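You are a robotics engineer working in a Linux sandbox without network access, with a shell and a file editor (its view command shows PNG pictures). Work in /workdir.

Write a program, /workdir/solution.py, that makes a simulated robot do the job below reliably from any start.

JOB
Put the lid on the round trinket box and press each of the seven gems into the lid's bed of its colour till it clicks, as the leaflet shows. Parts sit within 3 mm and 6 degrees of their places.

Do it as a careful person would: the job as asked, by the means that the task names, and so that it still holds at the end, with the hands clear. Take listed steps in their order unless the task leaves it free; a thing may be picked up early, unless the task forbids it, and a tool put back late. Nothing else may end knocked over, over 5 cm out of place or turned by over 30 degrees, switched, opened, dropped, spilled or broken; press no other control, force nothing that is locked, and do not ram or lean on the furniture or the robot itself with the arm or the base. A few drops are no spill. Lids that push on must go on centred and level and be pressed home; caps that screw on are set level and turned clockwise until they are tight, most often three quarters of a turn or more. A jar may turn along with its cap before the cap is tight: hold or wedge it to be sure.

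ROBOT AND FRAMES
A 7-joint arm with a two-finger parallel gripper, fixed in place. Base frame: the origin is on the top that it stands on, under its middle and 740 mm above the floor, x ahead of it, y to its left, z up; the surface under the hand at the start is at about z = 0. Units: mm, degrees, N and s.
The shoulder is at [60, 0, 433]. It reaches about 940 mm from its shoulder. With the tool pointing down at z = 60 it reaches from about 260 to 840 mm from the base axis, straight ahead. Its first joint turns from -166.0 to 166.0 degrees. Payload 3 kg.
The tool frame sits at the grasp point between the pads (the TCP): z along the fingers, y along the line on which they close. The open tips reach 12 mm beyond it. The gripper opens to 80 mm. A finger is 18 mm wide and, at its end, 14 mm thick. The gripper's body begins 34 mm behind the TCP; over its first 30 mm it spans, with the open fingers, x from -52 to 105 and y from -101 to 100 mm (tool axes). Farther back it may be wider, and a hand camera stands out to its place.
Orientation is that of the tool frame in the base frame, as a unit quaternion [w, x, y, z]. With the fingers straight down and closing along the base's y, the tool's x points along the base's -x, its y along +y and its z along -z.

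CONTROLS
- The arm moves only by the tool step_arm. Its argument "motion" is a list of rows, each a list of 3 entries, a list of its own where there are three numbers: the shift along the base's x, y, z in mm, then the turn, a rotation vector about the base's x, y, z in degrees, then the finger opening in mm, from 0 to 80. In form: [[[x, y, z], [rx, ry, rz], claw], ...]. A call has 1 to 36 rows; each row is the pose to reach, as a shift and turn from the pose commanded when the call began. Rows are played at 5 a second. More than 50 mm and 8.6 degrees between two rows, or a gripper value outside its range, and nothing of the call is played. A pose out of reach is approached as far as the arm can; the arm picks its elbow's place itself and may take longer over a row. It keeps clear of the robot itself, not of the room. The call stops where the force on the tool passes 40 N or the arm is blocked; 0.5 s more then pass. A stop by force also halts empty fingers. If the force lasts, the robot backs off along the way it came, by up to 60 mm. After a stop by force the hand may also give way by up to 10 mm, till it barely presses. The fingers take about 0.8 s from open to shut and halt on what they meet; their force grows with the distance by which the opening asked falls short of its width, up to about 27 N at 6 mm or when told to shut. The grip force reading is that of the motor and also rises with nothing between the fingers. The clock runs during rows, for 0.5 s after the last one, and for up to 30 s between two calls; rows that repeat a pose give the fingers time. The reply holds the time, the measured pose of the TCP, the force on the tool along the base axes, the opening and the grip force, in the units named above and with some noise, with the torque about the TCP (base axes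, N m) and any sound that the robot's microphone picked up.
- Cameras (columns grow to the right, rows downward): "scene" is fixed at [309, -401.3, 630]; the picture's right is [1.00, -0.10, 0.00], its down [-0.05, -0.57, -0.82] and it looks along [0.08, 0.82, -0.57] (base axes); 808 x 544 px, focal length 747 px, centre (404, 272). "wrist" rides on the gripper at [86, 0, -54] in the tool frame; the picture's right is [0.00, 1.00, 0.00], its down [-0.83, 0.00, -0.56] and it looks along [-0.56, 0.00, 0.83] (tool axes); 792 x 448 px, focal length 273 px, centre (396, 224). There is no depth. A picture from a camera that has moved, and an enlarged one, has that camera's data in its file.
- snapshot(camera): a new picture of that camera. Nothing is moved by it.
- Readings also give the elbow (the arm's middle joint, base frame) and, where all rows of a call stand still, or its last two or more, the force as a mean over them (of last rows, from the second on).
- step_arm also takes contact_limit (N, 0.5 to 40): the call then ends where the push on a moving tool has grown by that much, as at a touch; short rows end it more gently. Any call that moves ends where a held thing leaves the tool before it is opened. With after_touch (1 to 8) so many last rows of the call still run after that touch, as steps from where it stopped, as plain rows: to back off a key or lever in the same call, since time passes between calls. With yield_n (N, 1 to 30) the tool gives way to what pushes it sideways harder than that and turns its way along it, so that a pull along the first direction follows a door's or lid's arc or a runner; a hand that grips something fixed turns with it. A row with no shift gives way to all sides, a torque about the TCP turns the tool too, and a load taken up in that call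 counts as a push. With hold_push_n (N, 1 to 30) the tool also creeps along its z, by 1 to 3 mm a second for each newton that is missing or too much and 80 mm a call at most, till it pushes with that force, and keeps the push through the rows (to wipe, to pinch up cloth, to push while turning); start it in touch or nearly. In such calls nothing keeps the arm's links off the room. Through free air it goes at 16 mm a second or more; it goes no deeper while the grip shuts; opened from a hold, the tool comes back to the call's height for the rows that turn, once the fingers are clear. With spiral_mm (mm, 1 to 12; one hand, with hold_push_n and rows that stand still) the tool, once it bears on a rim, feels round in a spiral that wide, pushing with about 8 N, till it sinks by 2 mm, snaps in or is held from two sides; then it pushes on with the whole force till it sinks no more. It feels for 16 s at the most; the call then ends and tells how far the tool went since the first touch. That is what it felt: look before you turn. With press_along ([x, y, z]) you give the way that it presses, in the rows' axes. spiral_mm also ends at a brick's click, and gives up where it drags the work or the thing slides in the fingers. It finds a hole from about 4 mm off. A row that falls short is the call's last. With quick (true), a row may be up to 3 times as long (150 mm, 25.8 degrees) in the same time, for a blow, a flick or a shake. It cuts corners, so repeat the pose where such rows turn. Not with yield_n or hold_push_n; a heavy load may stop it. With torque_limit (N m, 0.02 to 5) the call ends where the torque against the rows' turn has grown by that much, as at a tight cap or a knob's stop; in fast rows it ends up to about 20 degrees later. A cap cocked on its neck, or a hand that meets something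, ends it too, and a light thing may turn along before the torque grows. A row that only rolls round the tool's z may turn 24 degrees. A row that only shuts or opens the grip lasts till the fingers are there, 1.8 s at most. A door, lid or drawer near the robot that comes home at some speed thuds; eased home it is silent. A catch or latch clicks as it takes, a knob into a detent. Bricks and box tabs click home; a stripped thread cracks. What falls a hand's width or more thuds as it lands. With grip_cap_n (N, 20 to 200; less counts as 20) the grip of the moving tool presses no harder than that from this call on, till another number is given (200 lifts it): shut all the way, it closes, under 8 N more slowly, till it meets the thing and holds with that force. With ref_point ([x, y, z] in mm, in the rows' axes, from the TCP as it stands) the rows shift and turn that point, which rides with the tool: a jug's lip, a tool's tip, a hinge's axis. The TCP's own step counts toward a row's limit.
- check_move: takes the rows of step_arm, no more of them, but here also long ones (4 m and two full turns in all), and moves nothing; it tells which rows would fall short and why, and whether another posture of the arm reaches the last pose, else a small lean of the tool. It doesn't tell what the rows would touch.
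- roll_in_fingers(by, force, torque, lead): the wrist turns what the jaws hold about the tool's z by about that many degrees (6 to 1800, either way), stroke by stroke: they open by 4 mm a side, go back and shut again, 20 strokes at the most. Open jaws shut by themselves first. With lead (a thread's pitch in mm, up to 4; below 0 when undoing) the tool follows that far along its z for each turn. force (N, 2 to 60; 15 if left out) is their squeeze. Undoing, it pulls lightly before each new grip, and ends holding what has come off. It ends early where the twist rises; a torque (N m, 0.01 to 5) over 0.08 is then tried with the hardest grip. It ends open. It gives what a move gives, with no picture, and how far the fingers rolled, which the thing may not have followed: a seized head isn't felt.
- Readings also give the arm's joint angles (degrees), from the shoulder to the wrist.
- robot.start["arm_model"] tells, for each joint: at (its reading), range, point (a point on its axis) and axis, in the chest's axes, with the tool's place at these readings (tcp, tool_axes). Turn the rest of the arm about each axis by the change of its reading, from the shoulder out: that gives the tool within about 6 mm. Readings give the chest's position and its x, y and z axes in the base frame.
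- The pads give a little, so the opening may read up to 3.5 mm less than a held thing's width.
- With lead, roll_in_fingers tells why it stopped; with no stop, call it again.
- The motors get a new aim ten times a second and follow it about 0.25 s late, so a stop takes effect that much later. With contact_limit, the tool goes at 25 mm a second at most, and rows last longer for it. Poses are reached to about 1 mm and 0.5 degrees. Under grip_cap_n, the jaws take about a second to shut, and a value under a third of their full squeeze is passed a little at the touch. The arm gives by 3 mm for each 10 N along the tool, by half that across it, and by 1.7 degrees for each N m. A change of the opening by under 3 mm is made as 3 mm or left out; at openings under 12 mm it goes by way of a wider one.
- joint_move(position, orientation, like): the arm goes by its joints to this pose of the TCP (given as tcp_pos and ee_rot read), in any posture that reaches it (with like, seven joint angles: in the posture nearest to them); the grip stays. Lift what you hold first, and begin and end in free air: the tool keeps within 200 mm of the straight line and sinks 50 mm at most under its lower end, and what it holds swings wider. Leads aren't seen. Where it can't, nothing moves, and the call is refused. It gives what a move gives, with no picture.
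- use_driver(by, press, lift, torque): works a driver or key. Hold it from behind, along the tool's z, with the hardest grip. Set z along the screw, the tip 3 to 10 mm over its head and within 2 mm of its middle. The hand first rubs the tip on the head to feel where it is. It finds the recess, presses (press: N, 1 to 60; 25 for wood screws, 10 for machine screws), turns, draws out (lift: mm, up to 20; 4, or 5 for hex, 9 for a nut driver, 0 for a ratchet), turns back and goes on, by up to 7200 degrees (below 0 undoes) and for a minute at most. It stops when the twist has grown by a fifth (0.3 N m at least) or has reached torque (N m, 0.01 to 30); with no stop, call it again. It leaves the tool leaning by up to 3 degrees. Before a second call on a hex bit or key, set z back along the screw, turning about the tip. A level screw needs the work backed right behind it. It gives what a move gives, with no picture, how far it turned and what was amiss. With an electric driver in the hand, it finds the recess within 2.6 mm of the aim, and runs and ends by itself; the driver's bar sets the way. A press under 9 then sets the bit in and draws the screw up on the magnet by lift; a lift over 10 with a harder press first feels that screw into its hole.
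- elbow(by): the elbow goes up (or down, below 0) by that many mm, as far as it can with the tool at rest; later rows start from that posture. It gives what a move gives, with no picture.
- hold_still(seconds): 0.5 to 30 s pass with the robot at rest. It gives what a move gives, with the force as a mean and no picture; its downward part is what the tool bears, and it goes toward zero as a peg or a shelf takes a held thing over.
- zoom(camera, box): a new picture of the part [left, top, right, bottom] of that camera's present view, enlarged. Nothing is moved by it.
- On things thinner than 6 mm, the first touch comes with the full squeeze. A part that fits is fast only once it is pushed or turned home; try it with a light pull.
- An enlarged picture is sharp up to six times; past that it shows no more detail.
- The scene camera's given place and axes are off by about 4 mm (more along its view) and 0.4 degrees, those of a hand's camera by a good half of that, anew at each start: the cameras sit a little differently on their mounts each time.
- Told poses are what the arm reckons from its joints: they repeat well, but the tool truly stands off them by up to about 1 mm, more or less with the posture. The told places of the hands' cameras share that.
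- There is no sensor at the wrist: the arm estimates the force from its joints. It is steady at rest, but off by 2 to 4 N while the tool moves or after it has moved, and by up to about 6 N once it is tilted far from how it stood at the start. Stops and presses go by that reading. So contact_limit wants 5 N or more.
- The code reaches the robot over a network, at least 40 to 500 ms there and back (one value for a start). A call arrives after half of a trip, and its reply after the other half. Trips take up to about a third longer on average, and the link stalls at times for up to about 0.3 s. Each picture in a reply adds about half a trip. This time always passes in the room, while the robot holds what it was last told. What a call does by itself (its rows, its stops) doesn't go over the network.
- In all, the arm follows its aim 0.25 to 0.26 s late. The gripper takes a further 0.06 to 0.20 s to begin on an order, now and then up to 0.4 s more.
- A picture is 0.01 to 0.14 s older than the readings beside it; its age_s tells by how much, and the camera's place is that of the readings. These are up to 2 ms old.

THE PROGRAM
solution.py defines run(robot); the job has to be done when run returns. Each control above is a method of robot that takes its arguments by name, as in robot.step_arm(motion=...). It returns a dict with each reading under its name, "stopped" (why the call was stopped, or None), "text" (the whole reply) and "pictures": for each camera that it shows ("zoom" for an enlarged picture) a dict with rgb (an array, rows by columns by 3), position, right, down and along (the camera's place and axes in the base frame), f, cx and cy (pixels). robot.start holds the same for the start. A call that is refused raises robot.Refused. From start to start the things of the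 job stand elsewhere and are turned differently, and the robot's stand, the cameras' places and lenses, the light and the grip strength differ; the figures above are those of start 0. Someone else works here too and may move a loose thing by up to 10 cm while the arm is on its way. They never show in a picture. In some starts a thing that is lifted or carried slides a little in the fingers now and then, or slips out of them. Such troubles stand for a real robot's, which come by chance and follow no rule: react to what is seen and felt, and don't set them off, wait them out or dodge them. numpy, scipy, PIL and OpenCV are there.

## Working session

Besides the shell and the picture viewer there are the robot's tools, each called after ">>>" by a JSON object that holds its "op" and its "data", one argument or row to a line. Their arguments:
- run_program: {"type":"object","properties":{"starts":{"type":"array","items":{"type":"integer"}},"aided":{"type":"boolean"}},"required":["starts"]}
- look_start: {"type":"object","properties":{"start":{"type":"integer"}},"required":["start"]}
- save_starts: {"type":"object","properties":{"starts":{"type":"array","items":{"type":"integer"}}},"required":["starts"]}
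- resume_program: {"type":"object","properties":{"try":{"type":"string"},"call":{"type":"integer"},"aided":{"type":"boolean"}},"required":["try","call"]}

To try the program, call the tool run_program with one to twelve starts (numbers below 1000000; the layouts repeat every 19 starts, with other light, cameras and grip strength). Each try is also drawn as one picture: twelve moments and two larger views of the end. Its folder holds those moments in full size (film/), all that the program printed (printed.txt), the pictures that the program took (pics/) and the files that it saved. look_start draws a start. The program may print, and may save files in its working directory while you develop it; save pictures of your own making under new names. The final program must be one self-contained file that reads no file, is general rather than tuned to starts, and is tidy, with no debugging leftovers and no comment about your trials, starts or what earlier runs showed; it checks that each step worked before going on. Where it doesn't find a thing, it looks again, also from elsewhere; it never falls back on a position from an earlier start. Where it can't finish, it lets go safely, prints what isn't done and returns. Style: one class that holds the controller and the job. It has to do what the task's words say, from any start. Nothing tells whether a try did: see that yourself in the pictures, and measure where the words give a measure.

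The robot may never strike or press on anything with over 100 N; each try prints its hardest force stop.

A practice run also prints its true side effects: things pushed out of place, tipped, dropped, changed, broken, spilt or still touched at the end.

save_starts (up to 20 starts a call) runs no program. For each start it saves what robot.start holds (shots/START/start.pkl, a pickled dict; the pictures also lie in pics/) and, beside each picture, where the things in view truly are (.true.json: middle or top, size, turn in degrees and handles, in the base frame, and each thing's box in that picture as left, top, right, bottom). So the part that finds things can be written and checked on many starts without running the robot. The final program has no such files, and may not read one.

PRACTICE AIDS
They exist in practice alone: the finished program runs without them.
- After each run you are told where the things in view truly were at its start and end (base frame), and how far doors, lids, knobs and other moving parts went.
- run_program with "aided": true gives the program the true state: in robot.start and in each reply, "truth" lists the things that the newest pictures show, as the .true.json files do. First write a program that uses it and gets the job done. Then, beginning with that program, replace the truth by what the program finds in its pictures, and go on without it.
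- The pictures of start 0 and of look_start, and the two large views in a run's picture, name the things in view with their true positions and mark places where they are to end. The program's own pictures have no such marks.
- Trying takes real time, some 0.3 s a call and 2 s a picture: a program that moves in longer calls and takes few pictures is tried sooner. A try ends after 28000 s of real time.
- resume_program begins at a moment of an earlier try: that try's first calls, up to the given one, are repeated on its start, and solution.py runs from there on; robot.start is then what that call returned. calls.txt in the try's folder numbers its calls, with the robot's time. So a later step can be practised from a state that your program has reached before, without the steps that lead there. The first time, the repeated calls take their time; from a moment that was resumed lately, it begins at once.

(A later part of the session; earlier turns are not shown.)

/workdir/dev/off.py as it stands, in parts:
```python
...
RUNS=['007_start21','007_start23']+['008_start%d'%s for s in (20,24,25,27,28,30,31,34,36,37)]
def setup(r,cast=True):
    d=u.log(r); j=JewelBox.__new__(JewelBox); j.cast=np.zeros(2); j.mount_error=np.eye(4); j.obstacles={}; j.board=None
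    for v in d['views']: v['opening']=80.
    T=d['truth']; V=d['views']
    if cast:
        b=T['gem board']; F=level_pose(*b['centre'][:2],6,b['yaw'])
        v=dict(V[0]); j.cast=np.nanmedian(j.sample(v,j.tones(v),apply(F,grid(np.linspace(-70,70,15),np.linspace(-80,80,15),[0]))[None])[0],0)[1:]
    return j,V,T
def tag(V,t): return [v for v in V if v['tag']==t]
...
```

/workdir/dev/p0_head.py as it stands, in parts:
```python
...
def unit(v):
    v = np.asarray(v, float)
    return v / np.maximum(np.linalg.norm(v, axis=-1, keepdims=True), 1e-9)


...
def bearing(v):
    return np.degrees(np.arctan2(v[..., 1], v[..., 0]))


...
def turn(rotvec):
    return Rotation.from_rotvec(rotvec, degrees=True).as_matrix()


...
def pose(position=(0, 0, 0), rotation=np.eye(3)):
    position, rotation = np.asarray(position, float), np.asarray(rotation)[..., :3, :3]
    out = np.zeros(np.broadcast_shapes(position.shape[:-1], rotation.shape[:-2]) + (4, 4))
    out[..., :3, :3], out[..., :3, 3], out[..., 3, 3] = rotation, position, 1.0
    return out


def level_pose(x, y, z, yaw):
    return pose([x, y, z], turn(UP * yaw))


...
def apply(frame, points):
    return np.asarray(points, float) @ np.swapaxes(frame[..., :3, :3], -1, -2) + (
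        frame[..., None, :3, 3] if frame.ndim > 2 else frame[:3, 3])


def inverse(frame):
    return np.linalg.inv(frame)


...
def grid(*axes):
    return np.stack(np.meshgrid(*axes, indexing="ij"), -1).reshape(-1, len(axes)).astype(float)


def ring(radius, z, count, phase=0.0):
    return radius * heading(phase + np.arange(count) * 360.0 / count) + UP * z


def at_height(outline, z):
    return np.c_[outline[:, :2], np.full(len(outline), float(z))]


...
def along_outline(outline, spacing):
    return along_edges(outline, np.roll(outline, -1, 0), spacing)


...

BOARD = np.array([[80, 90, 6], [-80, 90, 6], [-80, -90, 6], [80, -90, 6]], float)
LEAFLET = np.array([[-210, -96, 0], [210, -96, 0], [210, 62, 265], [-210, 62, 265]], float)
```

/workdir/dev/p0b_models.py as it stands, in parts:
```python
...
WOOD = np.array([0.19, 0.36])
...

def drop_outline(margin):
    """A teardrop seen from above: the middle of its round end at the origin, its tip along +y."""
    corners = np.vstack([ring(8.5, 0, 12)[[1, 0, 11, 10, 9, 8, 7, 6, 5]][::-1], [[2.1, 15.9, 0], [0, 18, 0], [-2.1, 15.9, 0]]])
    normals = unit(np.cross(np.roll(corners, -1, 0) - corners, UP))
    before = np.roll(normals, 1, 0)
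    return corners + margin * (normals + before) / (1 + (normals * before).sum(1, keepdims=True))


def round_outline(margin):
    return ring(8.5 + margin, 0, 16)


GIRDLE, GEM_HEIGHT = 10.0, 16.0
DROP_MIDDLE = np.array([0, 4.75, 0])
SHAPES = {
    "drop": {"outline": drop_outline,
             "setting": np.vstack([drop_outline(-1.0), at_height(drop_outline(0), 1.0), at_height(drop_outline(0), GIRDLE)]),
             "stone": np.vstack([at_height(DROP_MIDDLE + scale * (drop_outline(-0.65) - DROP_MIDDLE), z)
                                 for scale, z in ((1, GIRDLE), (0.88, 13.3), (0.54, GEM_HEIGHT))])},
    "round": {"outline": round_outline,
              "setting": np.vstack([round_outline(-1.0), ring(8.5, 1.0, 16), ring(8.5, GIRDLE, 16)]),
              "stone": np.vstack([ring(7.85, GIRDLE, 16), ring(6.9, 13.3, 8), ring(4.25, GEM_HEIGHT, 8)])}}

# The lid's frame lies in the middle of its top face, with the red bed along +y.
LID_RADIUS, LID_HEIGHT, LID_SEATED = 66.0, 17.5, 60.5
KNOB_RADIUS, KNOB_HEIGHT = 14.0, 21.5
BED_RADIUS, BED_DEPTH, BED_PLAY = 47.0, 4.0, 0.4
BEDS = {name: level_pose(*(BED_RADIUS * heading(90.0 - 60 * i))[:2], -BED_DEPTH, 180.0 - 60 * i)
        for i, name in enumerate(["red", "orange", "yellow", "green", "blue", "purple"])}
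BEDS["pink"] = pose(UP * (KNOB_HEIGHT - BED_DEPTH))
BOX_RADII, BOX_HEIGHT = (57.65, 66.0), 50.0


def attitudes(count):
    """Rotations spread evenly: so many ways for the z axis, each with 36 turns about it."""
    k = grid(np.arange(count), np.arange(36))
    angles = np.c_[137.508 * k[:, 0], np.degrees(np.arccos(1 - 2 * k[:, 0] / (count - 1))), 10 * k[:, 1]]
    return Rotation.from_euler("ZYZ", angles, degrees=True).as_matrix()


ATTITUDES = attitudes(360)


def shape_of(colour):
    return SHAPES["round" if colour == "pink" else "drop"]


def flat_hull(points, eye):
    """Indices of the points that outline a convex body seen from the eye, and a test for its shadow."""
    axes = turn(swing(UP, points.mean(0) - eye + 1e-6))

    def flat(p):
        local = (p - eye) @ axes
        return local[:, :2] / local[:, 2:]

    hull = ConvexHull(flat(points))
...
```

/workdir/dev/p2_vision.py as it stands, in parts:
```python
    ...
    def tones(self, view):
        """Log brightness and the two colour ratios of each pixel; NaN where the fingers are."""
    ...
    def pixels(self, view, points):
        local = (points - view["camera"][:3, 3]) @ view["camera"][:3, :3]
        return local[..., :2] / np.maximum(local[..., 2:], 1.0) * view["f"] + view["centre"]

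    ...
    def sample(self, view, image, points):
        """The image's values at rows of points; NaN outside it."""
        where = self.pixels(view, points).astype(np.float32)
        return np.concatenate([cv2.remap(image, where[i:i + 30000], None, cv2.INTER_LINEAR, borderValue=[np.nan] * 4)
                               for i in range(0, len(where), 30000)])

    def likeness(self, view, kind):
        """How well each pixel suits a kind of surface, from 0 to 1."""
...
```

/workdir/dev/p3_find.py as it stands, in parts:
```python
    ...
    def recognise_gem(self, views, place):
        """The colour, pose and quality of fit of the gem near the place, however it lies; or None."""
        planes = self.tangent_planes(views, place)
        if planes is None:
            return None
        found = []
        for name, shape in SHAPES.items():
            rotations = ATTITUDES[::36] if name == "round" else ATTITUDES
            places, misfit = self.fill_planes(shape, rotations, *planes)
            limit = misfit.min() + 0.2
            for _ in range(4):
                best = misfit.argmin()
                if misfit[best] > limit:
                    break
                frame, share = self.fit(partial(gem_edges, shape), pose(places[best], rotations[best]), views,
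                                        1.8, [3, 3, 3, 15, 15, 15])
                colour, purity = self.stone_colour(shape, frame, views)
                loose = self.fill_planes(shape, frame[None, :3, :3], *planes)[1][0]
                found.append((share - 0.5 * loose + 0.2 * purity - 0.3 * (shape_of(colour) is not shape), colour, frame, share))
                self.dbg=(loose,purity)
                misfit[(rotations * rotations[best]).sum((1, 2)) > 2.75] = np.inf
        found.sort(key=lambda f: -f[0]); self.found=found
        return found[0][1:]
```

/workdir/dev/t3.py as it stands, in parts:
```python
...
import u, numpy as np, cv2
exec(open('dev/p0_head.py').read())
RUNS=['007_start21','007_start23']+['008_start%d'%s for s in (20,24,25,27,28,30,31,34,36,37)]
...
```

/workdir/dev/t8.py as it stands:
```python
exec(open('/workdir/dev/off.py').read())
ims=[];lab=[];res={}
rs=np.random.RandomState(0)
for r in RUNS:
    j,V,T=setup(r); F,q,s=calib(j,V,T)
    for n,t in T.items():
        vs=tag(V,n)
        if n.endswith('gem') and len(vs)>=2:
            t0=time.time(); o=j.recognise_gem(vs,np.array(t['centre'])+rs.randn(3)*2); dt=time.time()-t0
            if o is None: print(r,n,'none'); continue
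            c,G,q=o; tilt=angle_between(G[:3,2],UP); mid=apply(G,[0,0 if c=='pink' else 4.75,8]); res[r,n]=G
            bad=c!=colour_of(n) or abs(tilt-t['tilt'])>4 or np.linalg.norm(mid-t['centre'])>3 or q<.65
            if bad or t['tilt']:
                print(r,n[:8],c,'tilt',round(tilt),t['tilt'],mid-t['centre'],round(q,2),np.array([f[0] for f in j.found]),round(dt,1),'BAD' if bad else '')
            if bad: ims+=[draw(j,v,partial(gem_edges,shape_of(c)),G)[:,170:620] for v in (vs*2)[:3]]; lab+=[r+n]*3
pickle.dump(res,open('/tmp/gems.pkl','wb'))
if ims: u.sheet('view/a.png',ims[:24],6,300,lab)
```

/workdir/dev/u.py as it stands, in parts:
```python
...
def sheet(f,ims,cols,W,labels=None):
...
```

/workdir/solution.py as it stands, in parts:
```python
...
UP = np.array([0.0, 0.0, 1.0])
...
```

```bash
cd /workdir; python - <<'E'
s=open('dev/p0b_models.py').read()
a=s.index('def drop_outline'); b=s.index("# The lid's frame")
s=s[:a]+'''def drop_outline(margin):
    """A teardrop seen from above: the middle of its round end at the origin, its tip along +y."""
    corners = np.vstack([ring(8.5, 0, 12, 150)[:9], [[2.05, 15.87, 0], [0, 17.95, 0], [-2.05, 15.87, 0]]])
    normals = unit(np.cross(np.roll(corners, -1, 0) - corners, UP))
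    before = np.roll(normals, 1, 0)
    return corners + margin * (normals + before) / (1 + (normals * before).sum(1, keepdims=True))


def round_outline(margin):
    return ring(8.5 + margin, 0, 16)


def setting_of(outline):
    return np.vstack([outline(-1.0), at_height(outline(0), 1.0), at_height(outline(0), GIRDLE)])


# A gem is a coloured stone on a gold setting; its frame lies in the setting's base.
GIRDLE, GEM_HEIGHT = 11.0, 15.5
DROP_MIDDLE = np.array([0, 4.75, 0])
SHAPES = {
    "drop": {"outline": drop_outline, "setting": setting_of(drop_outline), "middle": DROP_MIDDLE + 7.5 * UP,
             "stone": np.vstack([at_height(DROP_MIDDLE + scale * (drop_outline(-0.7) - DROP_MIDDLE), z)
                                 for scale, z in ((1, GIRDLE), (0.88, 13.65), (0.52, GEM_HEIGHT))])},
    "round": {"outline": round_outline, "setting": setting_of(round_outline), "middle": 7.5 * UP,
              "stone": np.vstack([ring(7.85, GIRDLE, 16), ring(7.05, 13.65, 8), ring(4.25, GEM_HEIGHT, 8)])}}

'''+s[b:]
open('dev/p0b_models.py','w').write(s)
s=open('dev/p3_find.py').read()
s=s.replace('''                loose = self.fill''','''                if name == "round" and colour == "red":
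                    colour = "pink"
                loose = self.fill''')
open('dev/p3_find.py','w').write(s)
E
sed -i "s/if bad or t\['tilt'\]:/alt=[f[0] for f in j.found if f[1]!=c or angle_between(f[2][:3,2],G[:3,2])>20 or (c!='pink' and angle_between(f[2][:3,1],G[:3,1])>20)]; gap=j.found[0][0]-max(alt+[-1]); Q.append((q,gap))\n            if bad or gap<.3:/; s/^rs=/Q=[];rs=/" dev/t8.py; echo "print(np.sort(np.array(Q),0)[:12].T)" >> dev/t8.py; python dev/t8.py
```

```text
007_start21 red tear red tilt 0 0 [ 1.38 -0.38  0.37] 0.94 [ 1.08  0.79  0.22  0.2   0.18 -0.05] 0.4 
007_start21 orange t orange tilt 0 0 [-0.5  -1.32  0.35] 0.79 [ 0.94  0.79 -0.1  -0.12 -0.23 -0.24] 0.3 
007_start21 yellow t yellow tilt 0 0 [-1.05 -1.19  0.45] 0.84 [ 0.92  0.76  0.09 -0.07 -0.08 -0.08] 0.3 
007_start21 green te green tilt 0 0 [ 0.51 -0.21  0.5 ] 0.9 [ 1.06  0.86 -0.08 -0.14 -0.15 -0.15] 0.3 
007_start21 purple t purple tilt 0 0 [ 0.72 -1.85  0.29] 0.88 [ 1.01  0.82 -0.06 -0.07 -0.16 -0.16] 0.3 
007_start21 round pi pink tilt 0 0 [ 1.06 -0.66  0.51] 0.94 [1.05 1.05 0.79 0.77 0.26 0.23 0.22 0.19] 0.4 
007_start23 red tear red tilt 0 0 [-0.48  0.53  0.75] 0.88 [ 1.05  0.78  0.07 -0.13 -0.44 -0.45] 0.3 
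007_start23 orange t orange tilt 23 23 [-1.27  1.28  1.75] 0.85 [ 1.01  0.79  0.01  0.01 -0.18 -0.19] 0.3 
007_start23 yellow t yellow tilt 0 0 [-2.24 -0.44  0.44] 0.76 [ 0.87  0.71  0.08  0.04 -0.12 -0.13] 0.3 
007_start23 green te green tilt 0 0 [-0.75  0.2   0.72] 0.92 [ 1.04  0.77 -0.06 -0.08 -0.18 -0.2 ] 0.3 
007_start23 blue tea blue tilt 0 0 [ 1.13 -1.44  0.57] 0.93 [ 1.05  0.78 -0.12 -0.13 -0.14 -0.42] 0.3 
007_start23 round pi pink tilt 0 0 [0.03 0.15 0.63] 0.88 [0.98 0.98 0.98 0.77 0.22 0.16 0.11 0.07] 0.4 
008_start20 red tear red tilt 0 0 [0.71 0.36 0.67] 0.94 [ 1.04  0.78  0.15  0.15  0.15 -0.43] 0.3 
008_start20 orange t orange tilt 0 0 [-1.22 -0.98  0.7 ] 0.78 [ 0.89  0.73 -0.06 -0.06 -0.17 -0.18] 0.3 
008_start20 yellow t yellow tilt 0 0 [-0.12 -1.46  0.6 ] 0.77 [ 0.89  0.83 -0.08 -0.17 -0.18 -0.18] 0.3 
008_start20 green te green tilt 0 0 [-0.08 -0.41  0.71] 0.91 [ 1.01  0.71 -0.07 -0.13 -0.14 -0.15] 0.4 
008_start20 purple t purple tilt 0 0 [ 1.17 -1.14  0.59] 0.9 [ 0.99  0.78 -0.   -0.04 -0.11 -0.13] 0.3 
008_start24 orange t orange tilt 0 0 [ 1.61 -1.58  0.86] 0.89 [ 0.97  0.69 -0.11 -0.11 -0.13 -0.44] 0.3 
008_start24 green te green tilt 0 0 [ 0.02 -0.14  1.01] 0.95 [ 1.03  0.83 -0.04 -0.07 -0.15 -0.17] 0.3 
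008_start24 blue tea blue tilt 1 0 [ 0.25 -1.39  0.76] 0.79 [ 0.92  0.67 -0.12 -0.12 -0.13 -0.13] 0.3 
008_start24 purple t purple tilt 0 0 [ 0.22 -1.43  0.89] 0.79 [ 0.91  0.71 -0.19 -0.2  -0.21 -0.22] 0.3 
008_start25 orange t orange tilt 0 0 [ 0.74 -1.11  0.92] 0.83 [ 0.98  0.84 -0.06 -0.16 -0.16 -0.16] 0.3 
008_start25 yellow t yellow tilt 0 0 [1.05 1.56 0.79] 0.8 [ 0.94  0.86 -0.04 -0.17 -0.17 -0.41] 0.3 
008_start25 blue tea blue tilt 0 0 [1.39 0.41 0.78] 0.92 [ 1.03  0.75 -0.1  -0.11 -0.12 -0.12] 0.3 
008_start27 red tear red tilt 0 0 [-0.93 -0.75  0.32] 0.97 [ 1.08  0.83  0.21  0.21  0.03 -0.02] 0.3 
008_start27 orange t orange tilt 0 0 [-3.39 -1.78  0.36] 0.85 [ 0.76  0.57  0.48  0.22  0.08 -0.05 -0.05 -0.05] 0.4 BAD
008_start27 green te green tilt 35 35 [-1.5  -1.23  0.62] 0.93 [ 1.01  0.72 -0.34 -0.42 -0.45 -0.49] 0.2 
008_start27 blue tea blue tilt 0 0 [0.1  0.03 0.12] 0.91 [ 1.01  0.8  -0.   -0.08 -0.11 -0.12] 0.3 
008_start27 round pi pink tilt 0 0 [-0.93 -0.92  0.5 ] 0.85 [0.96 0.96 0.7  0.7  0.18 0.15 0.14 0.1 ] 0.4 
008_start28 red tear red tilt 16 17 [ 0.3  -0.27  0.61] 0.91 [ 1.07  1.03  0.23  0.23  0.2  -0.02] 0.3 
008_start28 orange t orange tilt 0 0 [2.16 0.61 0.64] 0.83 [ 0.99  0.87  0.04  0.02 -0.12 -0.14] 0.3 
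008_start28 yellow t yellow tilt 0 0 [1.19 1.45 0.65] 0.73 [ 0.85  0.84 -0.03 -0.19 -0.2  -0.23] 0.3 
008_start28 green te green tilt 0 0 [ 0.33 -0.43  0.59] 0.96 [ 1.08  0.91  0.02 -0.02 -0.15 -0.15] 0.3 
008_start28 blue tea blue tilt 22 23 [-0.45  1.4   1.03] 0.83 [ 0.98  0.84 -0.35 -0.37 -0.38 -0.47] 0.3 
008_start28 round pi pink tilt 0 0 [ 0.43 -0.3   0.6 ] 0.98 [1.09 1.09 1.09 0.85 0.15 0.15 0.12 0.12] 0.4 
008_start30 red teardrop gem none
008_start30 orange t orange tilt 0 0 [-1.29 -1.87  0.46] 0.92 [ 1.1   0.91 -0.07 -0.08 -0.16 -0.16] 0.3 
008_start30 yellow t yellow tilt 0 0 [ 0.   -0.67  0.68] 0.78 [ 0.88  0.81 -0.02 -0.15 -0.16 -0.19] 0.3 
008_start30 green te green tilt 0 0 [-1.24  0.09  0.52] 0.92 [ 0.99  0.75 -0.1  -0.14 -0.18 -0.2 ] 0.3 
008_start30 blue tea blue tilt 0 0 [-2.5   1.18  0.65] 0.82 [ 1.    0.7  -0.15 -0.2  -0.2  -0.2 ] 0.3 
008_start30 round pi pink tilt 0 0 [-1.75 -0.21  0.71] 0.9 [0.98 0.98 0.96 0.71 0.18 0.18 0.11 0.11] 0.4 
008_start31 red tear red tilt 0 0 [ 0.33 -0.46  0.74] 0.93 [ 1.06  0.85  0.13  0.1  -0.15 -0.48] 0.3 
008_start31 orange t orange tilt 0 0 [1.27 1.79 0.88] 0.81 [ 0.88  0.79 -0.12 -0.16 -0.27 -0.28] 0.3 
008_start31 yellow t yellow tilt 1 0 [0.06 2.08 0.71] 0.9 [ 1.02  0.79 -0.07 -0.1  -0.1  -0.11] 0.3 
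008_start31 green te green tilt 0 0 [0.75 0.19 0.85] 0.95 [ 1.08  0.88 -0.04 -0.14 -0.16 -0.17] 0.3 
008_start31 blue tea blue tilt 1 0 [-1.08 -0.08  0.94] 0.76 [ 0.85  0.59 -0.08 -0.16 -0.16 -0.17] 0.3 
008_start34 red tear red tilt 0 0 [0.19 0.58 0.74] 0.92 [ 1.03  0.76  0.23  0.18  0.16 -0.02] 0.3 
008_start34 orange t orange tilt 0 0 [ 2.09 -0.4   0.86] 0.82 [ 0.96  0.83  0.02 -0.01 -0.11 -0.11] 0.3 
008_start34 yellow t yellow tilt 0 0 [1.9  0.76 0.61] 0.76 [ 0.9   0.81 -0.01 -0.09 -0.12 -0.13] 0.3 
008_start34 green te green tilt 22 22 [0.52 0.16 0.54] 0.94 [ 1.03  0.9  -0.02 -0.02 -0.02 -0.04] 0.3 
008_start34 blue tea blue tilt 35 36 [0.28 1.57 2.65] 0.84 [ 0.99  0.65 -0.28 -0.37 -0.39 -0.47] 0.3 BAD
008_start34 round pi pink tilt 0 0 [0.56 0.15 0.83] 0.91 [1.02 1.02 0.72 0.72 0.19 0.18 0.16 0.11] 0.4 
008_start36 red tear red tilt 0 0 [ 0.27 -0.66  0.95] 0.83 [ 0.97  0.68  0.14  0.1  -0.06 -0.06] 0.3 
008_start36 yellow t yellow tilt 0 0 [-1.52  0.04  0.88] 0.77 [ 0.91  0.86 -0.01 -0.02 -0.16 -0.19] 0.3 
008_start36 green te green tilt 0 0 [ 0.22 -0.53  0.89] 0.94 [ 1.    0.7   0.04 -0.1  -0.11 -0.11] 0.3 
008_start37 orange t orange tilt 0 0 [2.03 0.55 0.31] 0.85 [ 0.96  0.86 -0.01 -0.03 -0.13 -0.14] 0.3 
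008_start37 yellow t yellow tilt 0 0 [ 2.02 -0.4   0.46] 0.81 [ 0.96  0.91  0.03  0.02 -0.16 -0.16] 0.3 
008_start37 green te green tilt 0 0 [ 0.23 -0.02  0.24] 0.94 [ 1.03  0.81 -0.14 -0.16 -0.17 -0.38] 0.3 
008_start37 blue tea blue tilt 0 0 [ 0.3  -1.77  0.46] 0.87 [ 0.96  0.7  -0.04 -0.16 -0.16 -0.16] 0.3 
008_start37 round pi pink tilt 0 0 [0.47 0.31 0.34] 0.91 [0.99 0.99 0.99 0.72 0.2  0.12 0.11 0.11] 0.4 
[[0.73 0.76 0.76 0.76 0.77 0.77 0.78 0.78 0.79 0.79 0.79 0.8 ]
 [0.01 0.04 0.05 0.05 0.06 0.07 0.08 0.09 0.09 0.11 0.12 0.13]]
```

```bash
cd /workdir; python - <<'E'
s=open('dev/p0_head.py').read()
s=s[:s.index('BOARD = np')].rstrip()+'\n'
open('dev/p0_head.py','w').write(s)
s=open('dev/p0b_models.py').read()
s=s.replace('''BOX_RADII, BOX_HEIGHT = (57.65, 66.0), 50.0
''','''BOX_RADII, BOX_HEIGHT = (57.65, 66.0), 50.0
BOARD = np.array([80.0, 90.0, 6.0])


def board_border(margin, z):
    corners = at_height((BOARD + margin) * [[1, 1, 0], [-1, 1, 0], [-1, -1, 0], [1, -1, 0]], z)
    return along_outline(corners, 30)[0]


def leaflet_points(across, up):
    """Points on the leaning leaflet, whose frame lies in the middle of its lower edge."""
    spots = grid(across, up)
    return spots[:, :1] * [1, 0, 0] + spots[:, 1:] * unit([0, 158, 265])


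# What each thing looks like from afar: (kind of surface, points in its frame, weight).
LOOKS = {
    "box": [("white", ring(62, BOX_HEIGHT, 16), 0.5), ("pink", np.vstack([ring(18, 6, 6), ring(4, 6, 2)]), 0.5)],
    "lid": [("white", np.vstack([ring(45, 0, 6), ring(62, 0, 6, 30)]), 0.3)]
           + [(name, apply(bed, [[0, 0 if name == "pink" else 2, 2]]), 0.1) for name, bed in BEDS.items()],
    "board": [("grey", board_border(-5, BOARD[2]), 0.6), ("wood", board_border(3, BOARD[2]), 0.4)],
    "leaflet": [("paper", leaflet_points(np.linspace(-203, 203, 9), [7, 60, 130]), 0.6),
                ("wood", leaflet_points(np.linspace(-203, 203, 9), [-7]), 0.25),
                ("wood", leaflet_points([-218, 218], [10, 50, 90]), 0.15)]}
''')
open('dev/p0b_models.py','w').write(s)
s=open('dev/p3_find.py').read()
s='''
    def resemblance(self, name, frames, views):
        """How much the views look like the thing at each of the poses, from 0 to 1."""
        score = np.zeros(len(frames))
        for (kind, points, weight), first in itertools.product(LOOKS[name], range(0, len(frames), 30000)):
            spots = apply(frames[first:first + 30000], points)
            marks = np.array([self.sample(view, self.likeness(view, kind), spots) for view in views])
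            score[first:first + 30000] += weight * (np.nansum(marks, (0, 2)) + 0.1) / (np.isfinite(marks).sum((0, 2)) + 0.5)
        return score

    def search(self, name, views, middle, radius, step, yaws, avoid=()):
        """The level pose near the middle at which a thing shows best, and how well it shows."""
        places = grid(*[np.arange(-radius, radius + 1, step)] * 2, [0])
        places = middle + places[np.linalg.norm(places, axis=1) <= radius]
        for spot, distance in avoid:
            places = places[np.linalg.norm((places - spot)[:, :2], axis=1) > distance]
        frames = pose(places[:, None], turn(np.outer(yaws, UP))).reshape(-1, 4, 4)
        best = frames[self.resemblance(name, frames, views).argmax()]
        nudges = grid(*[np.linspace(-1, 1, 7)] * 2, np.linspace(-1, 1, 7) * np.ptp(yaws[:2]))
        for size in (1.2, 0.6, 0.4):
            frames = best @ pose(nudges * [1, 1, 0] * step * size, turn(nudges * UP * size))
            score = self.resemblance(name, frames, views)
            weight = np.exp((score - score.max()) / 0.02)
            nudge = weight @ nudges / weight.sum() * size
            best = best @ level_pose(*nudge[:2] * step, 0, nudge[2])
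        return best, score.max()
'''+s
open('dev/p3_find.py','w').write(s)
E
cat > dev/t10.py <<'E'
exec(open('/workdir/dev/off.py').read())
for r in RUNS:
    j,V,T=setup(r); good=j.cast.copy(); j.cast=np.zeros(2); O=tag(V,'over')
    t=np.vstack([j.tones(dict(v))[...,1:].reshape(-1,2) for v in O]); t=t[np.linalg.norm(t-WOOD,axis=1)<.25]
    m=np.median(t,0)
    for _ in range(5): m=np.median(t[np.linalg.norm(t-m,axis=1)<.07],0)
    j.cast=m-WOOD
    c=V[1]['camera']; mid=c[:3,3]-c[:3,2]*c[2,3]/c[2,2]; t0=time.time()
    def err(F,n,off=[0,0,0]):
        t=T[n]; X=level_pose(*t['centre'][:2],0,t['yaw'])@pose(off); d=inverse(X)@F; return np.r_[d[:2,3],bearing(d[:3,0])].round(1)
    B,qb=j.search('box',O,mid,330,5,[0])
    L,ql=j.search('lid',O,B[:3,3]+UP*23.5,330,7,np.arange(0,360,12))
    G,qg=j.search('board',O,B[:3,3],330,9,np.arange(0,180,6),[(L[:3,3],150)])
    G2,qg2=j.search('board',O,L[:3,3]*[1,1,0],130,9,np.arange(0,180,6),[(G[:3,3],150)])
    F,qf=j.search('leaflet',O,B[:3,3],280,14,np.arange(0,360,4))
    print(r,j.cast-good,'box',err(B,'round trinket box')[:2],round(qb,2),'lid',err(L,'trinket box lid'),round(ql,2),'board',err(G,'gem board'),round(qg,2),err(G2,'trinket box lid'),round(qg2,2),'leaf',err(F,'jewelled box leaflet'),round(qf,2),round(time.time()-t0,1))
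E
python dev/t10.py
```

```text
007_start21 [0.02 0.02] box [1.  0.5] 0.98 lid [ 1.  -0.3  0.3] 0.88 board [  3.    0.8 180. ] 0.79 [  -1.6    0.3 -179.6] 0.84 leaf [  2.  -96.7   0.9] 0.92 1.7
007_start23 [0.03 0.02] box [-0.6  0.7] 0.91 lid [-0.4  1.1 -0.6] 0.88 board [  0.6  -0.2 179.8] 0.9 [ -0.6   1.  179.5] 0.91 leaf [ 38.1 -94.4  -0.2] 0.81 1.7
008_start20 [0.01 0.  ] box [-0.9 -0. ] 0.98 lid [1.8 1.  0.2] 0.86 board [ -1.5  -0.3 180. ] 0.84 [13.1 -6.5 89.7] 0.68 leaf [  1.6 -97.6   0.3] 0.92 1.7
008_start24 [-0.14 -0.27] box [196.1  94.9] 0.12 lid [631.6 365.7  88.2] 0.23 board [-166.3  231.1  114.1] 0.42 [762.8 358.7 129.1] 0.46 leaf [ 467.9 -147.9  -10.4] 0.42 1.7
008_start25 [-0.14 -0.27] box [ 2.8 -1. ] 0.16 lid [-0.2 -2.3 -0.6] 0.4 board [-221.2  252.8  126.5] 0.42 [  19.7   14.3 -176.7] 0.42 leaf [-105.2 -392.9   82.1] 0.45 1.7
008_start27 [0.01 0.02] box [-0.2 -3. ] 0.98 lid [ 2.3 -1.7  0.5] 0.88 board [  -1.7   -1.3 -179.9] 0.9 [   1.8   -1.6 -179.7] 0.86 leaf [  1.2 -98.6   0.6] 0.93 1.7
008_start28 [0.03 0.03] box [0.6 1. ] 0.97 lid [ 2.8  1.1 -0.1] 0.87 board [ -0.9   4.6 179.8] 0.83 [  2.9   0.6 179.8] 0.81 leaf [  2.9 -96.2   0.3] 0.9 1.7
008_start30 [0.02 0.02] box [-1.2 -0.7] 0.98 lid [-0.5 -1.2  0.7] 0.88 board [-1.4  1.1  0.4] 0.97 [-0.3 -1.2  0.6] 0.95 leaf [ -2.3 -97.4  -0. ] 0.94 1.7
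008_start31 [0.02 0.02] box [ 0.8 -1.9] 0.95 lid [ 1.8 -1.6  0. ] 0.88 board [-0.4 -1.2 -0.2] 0.9 [ 1.7 -1.7 -0.1] 0.95 leaf [  2.5 -98.5   0.7] 0.91 1.7
008_start34 [0.02 0.03] box [-0.5  0.7] 0.91 lid [ 0.7 -0.2  0.5] 0.86 board [  -5.3    1.6 -179.4] 0.8 [  -4.3   -0.2 -179.6] 0.79 leaf [  0.6 -97.1   0.4] 0.89 1.6
008_start36 [ 0.01 -0.  ] box [0.3 1.3] 0.98 lid [1.3 0.6 0.7] 0.85 board [  2.4  -0.4 179.5] 0.8 [  -1.1    0.8 -179.8] 0.82 leaf [  1. -99.   0.] 0.93 1.7
008_start37 [0.02 0.01] box [0.  0.2] 0.98 lid [ 1.8 -0.6  0.2] 0.88 board [-1.8 -0.5 -0. ] 0.9 [ 1.8 -0.6  0.3] 0.89 leaf [  1.7 -98.3   0.2] 0.95 1.7
```

```bash
cd /workdir; cat > dev/t11.py <<'E'
exec(open('/workdir/dev/off.py').read())
ims=[]
for r in ['007_start23','008_start34']:
    j,V,T=setup(r); O=tag(V,'over'); t=T['jewelled box leaflet']; F=level_pose(*t['centre'][:2],0,t['yaw'])@pose([0,-97.5,0])
    for v in O:
        im=v['rgb'].copy()
        for k,P,w in LOOKS['leaflet']:
            for p in j.pixels(v,apply(F,P)): cv2.circle(im,tuple(np.round(p).astype(int)),2,(0,255,255) if k=='paper' else (255,0,0),-1)
        ims+=[im,np.nan_to_num(np.dstack([j.likeness(v,k) for k in('wood','paper','vivid')]))]
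u.sheet('view/a.png',ims,2,792)
E
python dev/t11.py
```

```text
(no output)
```

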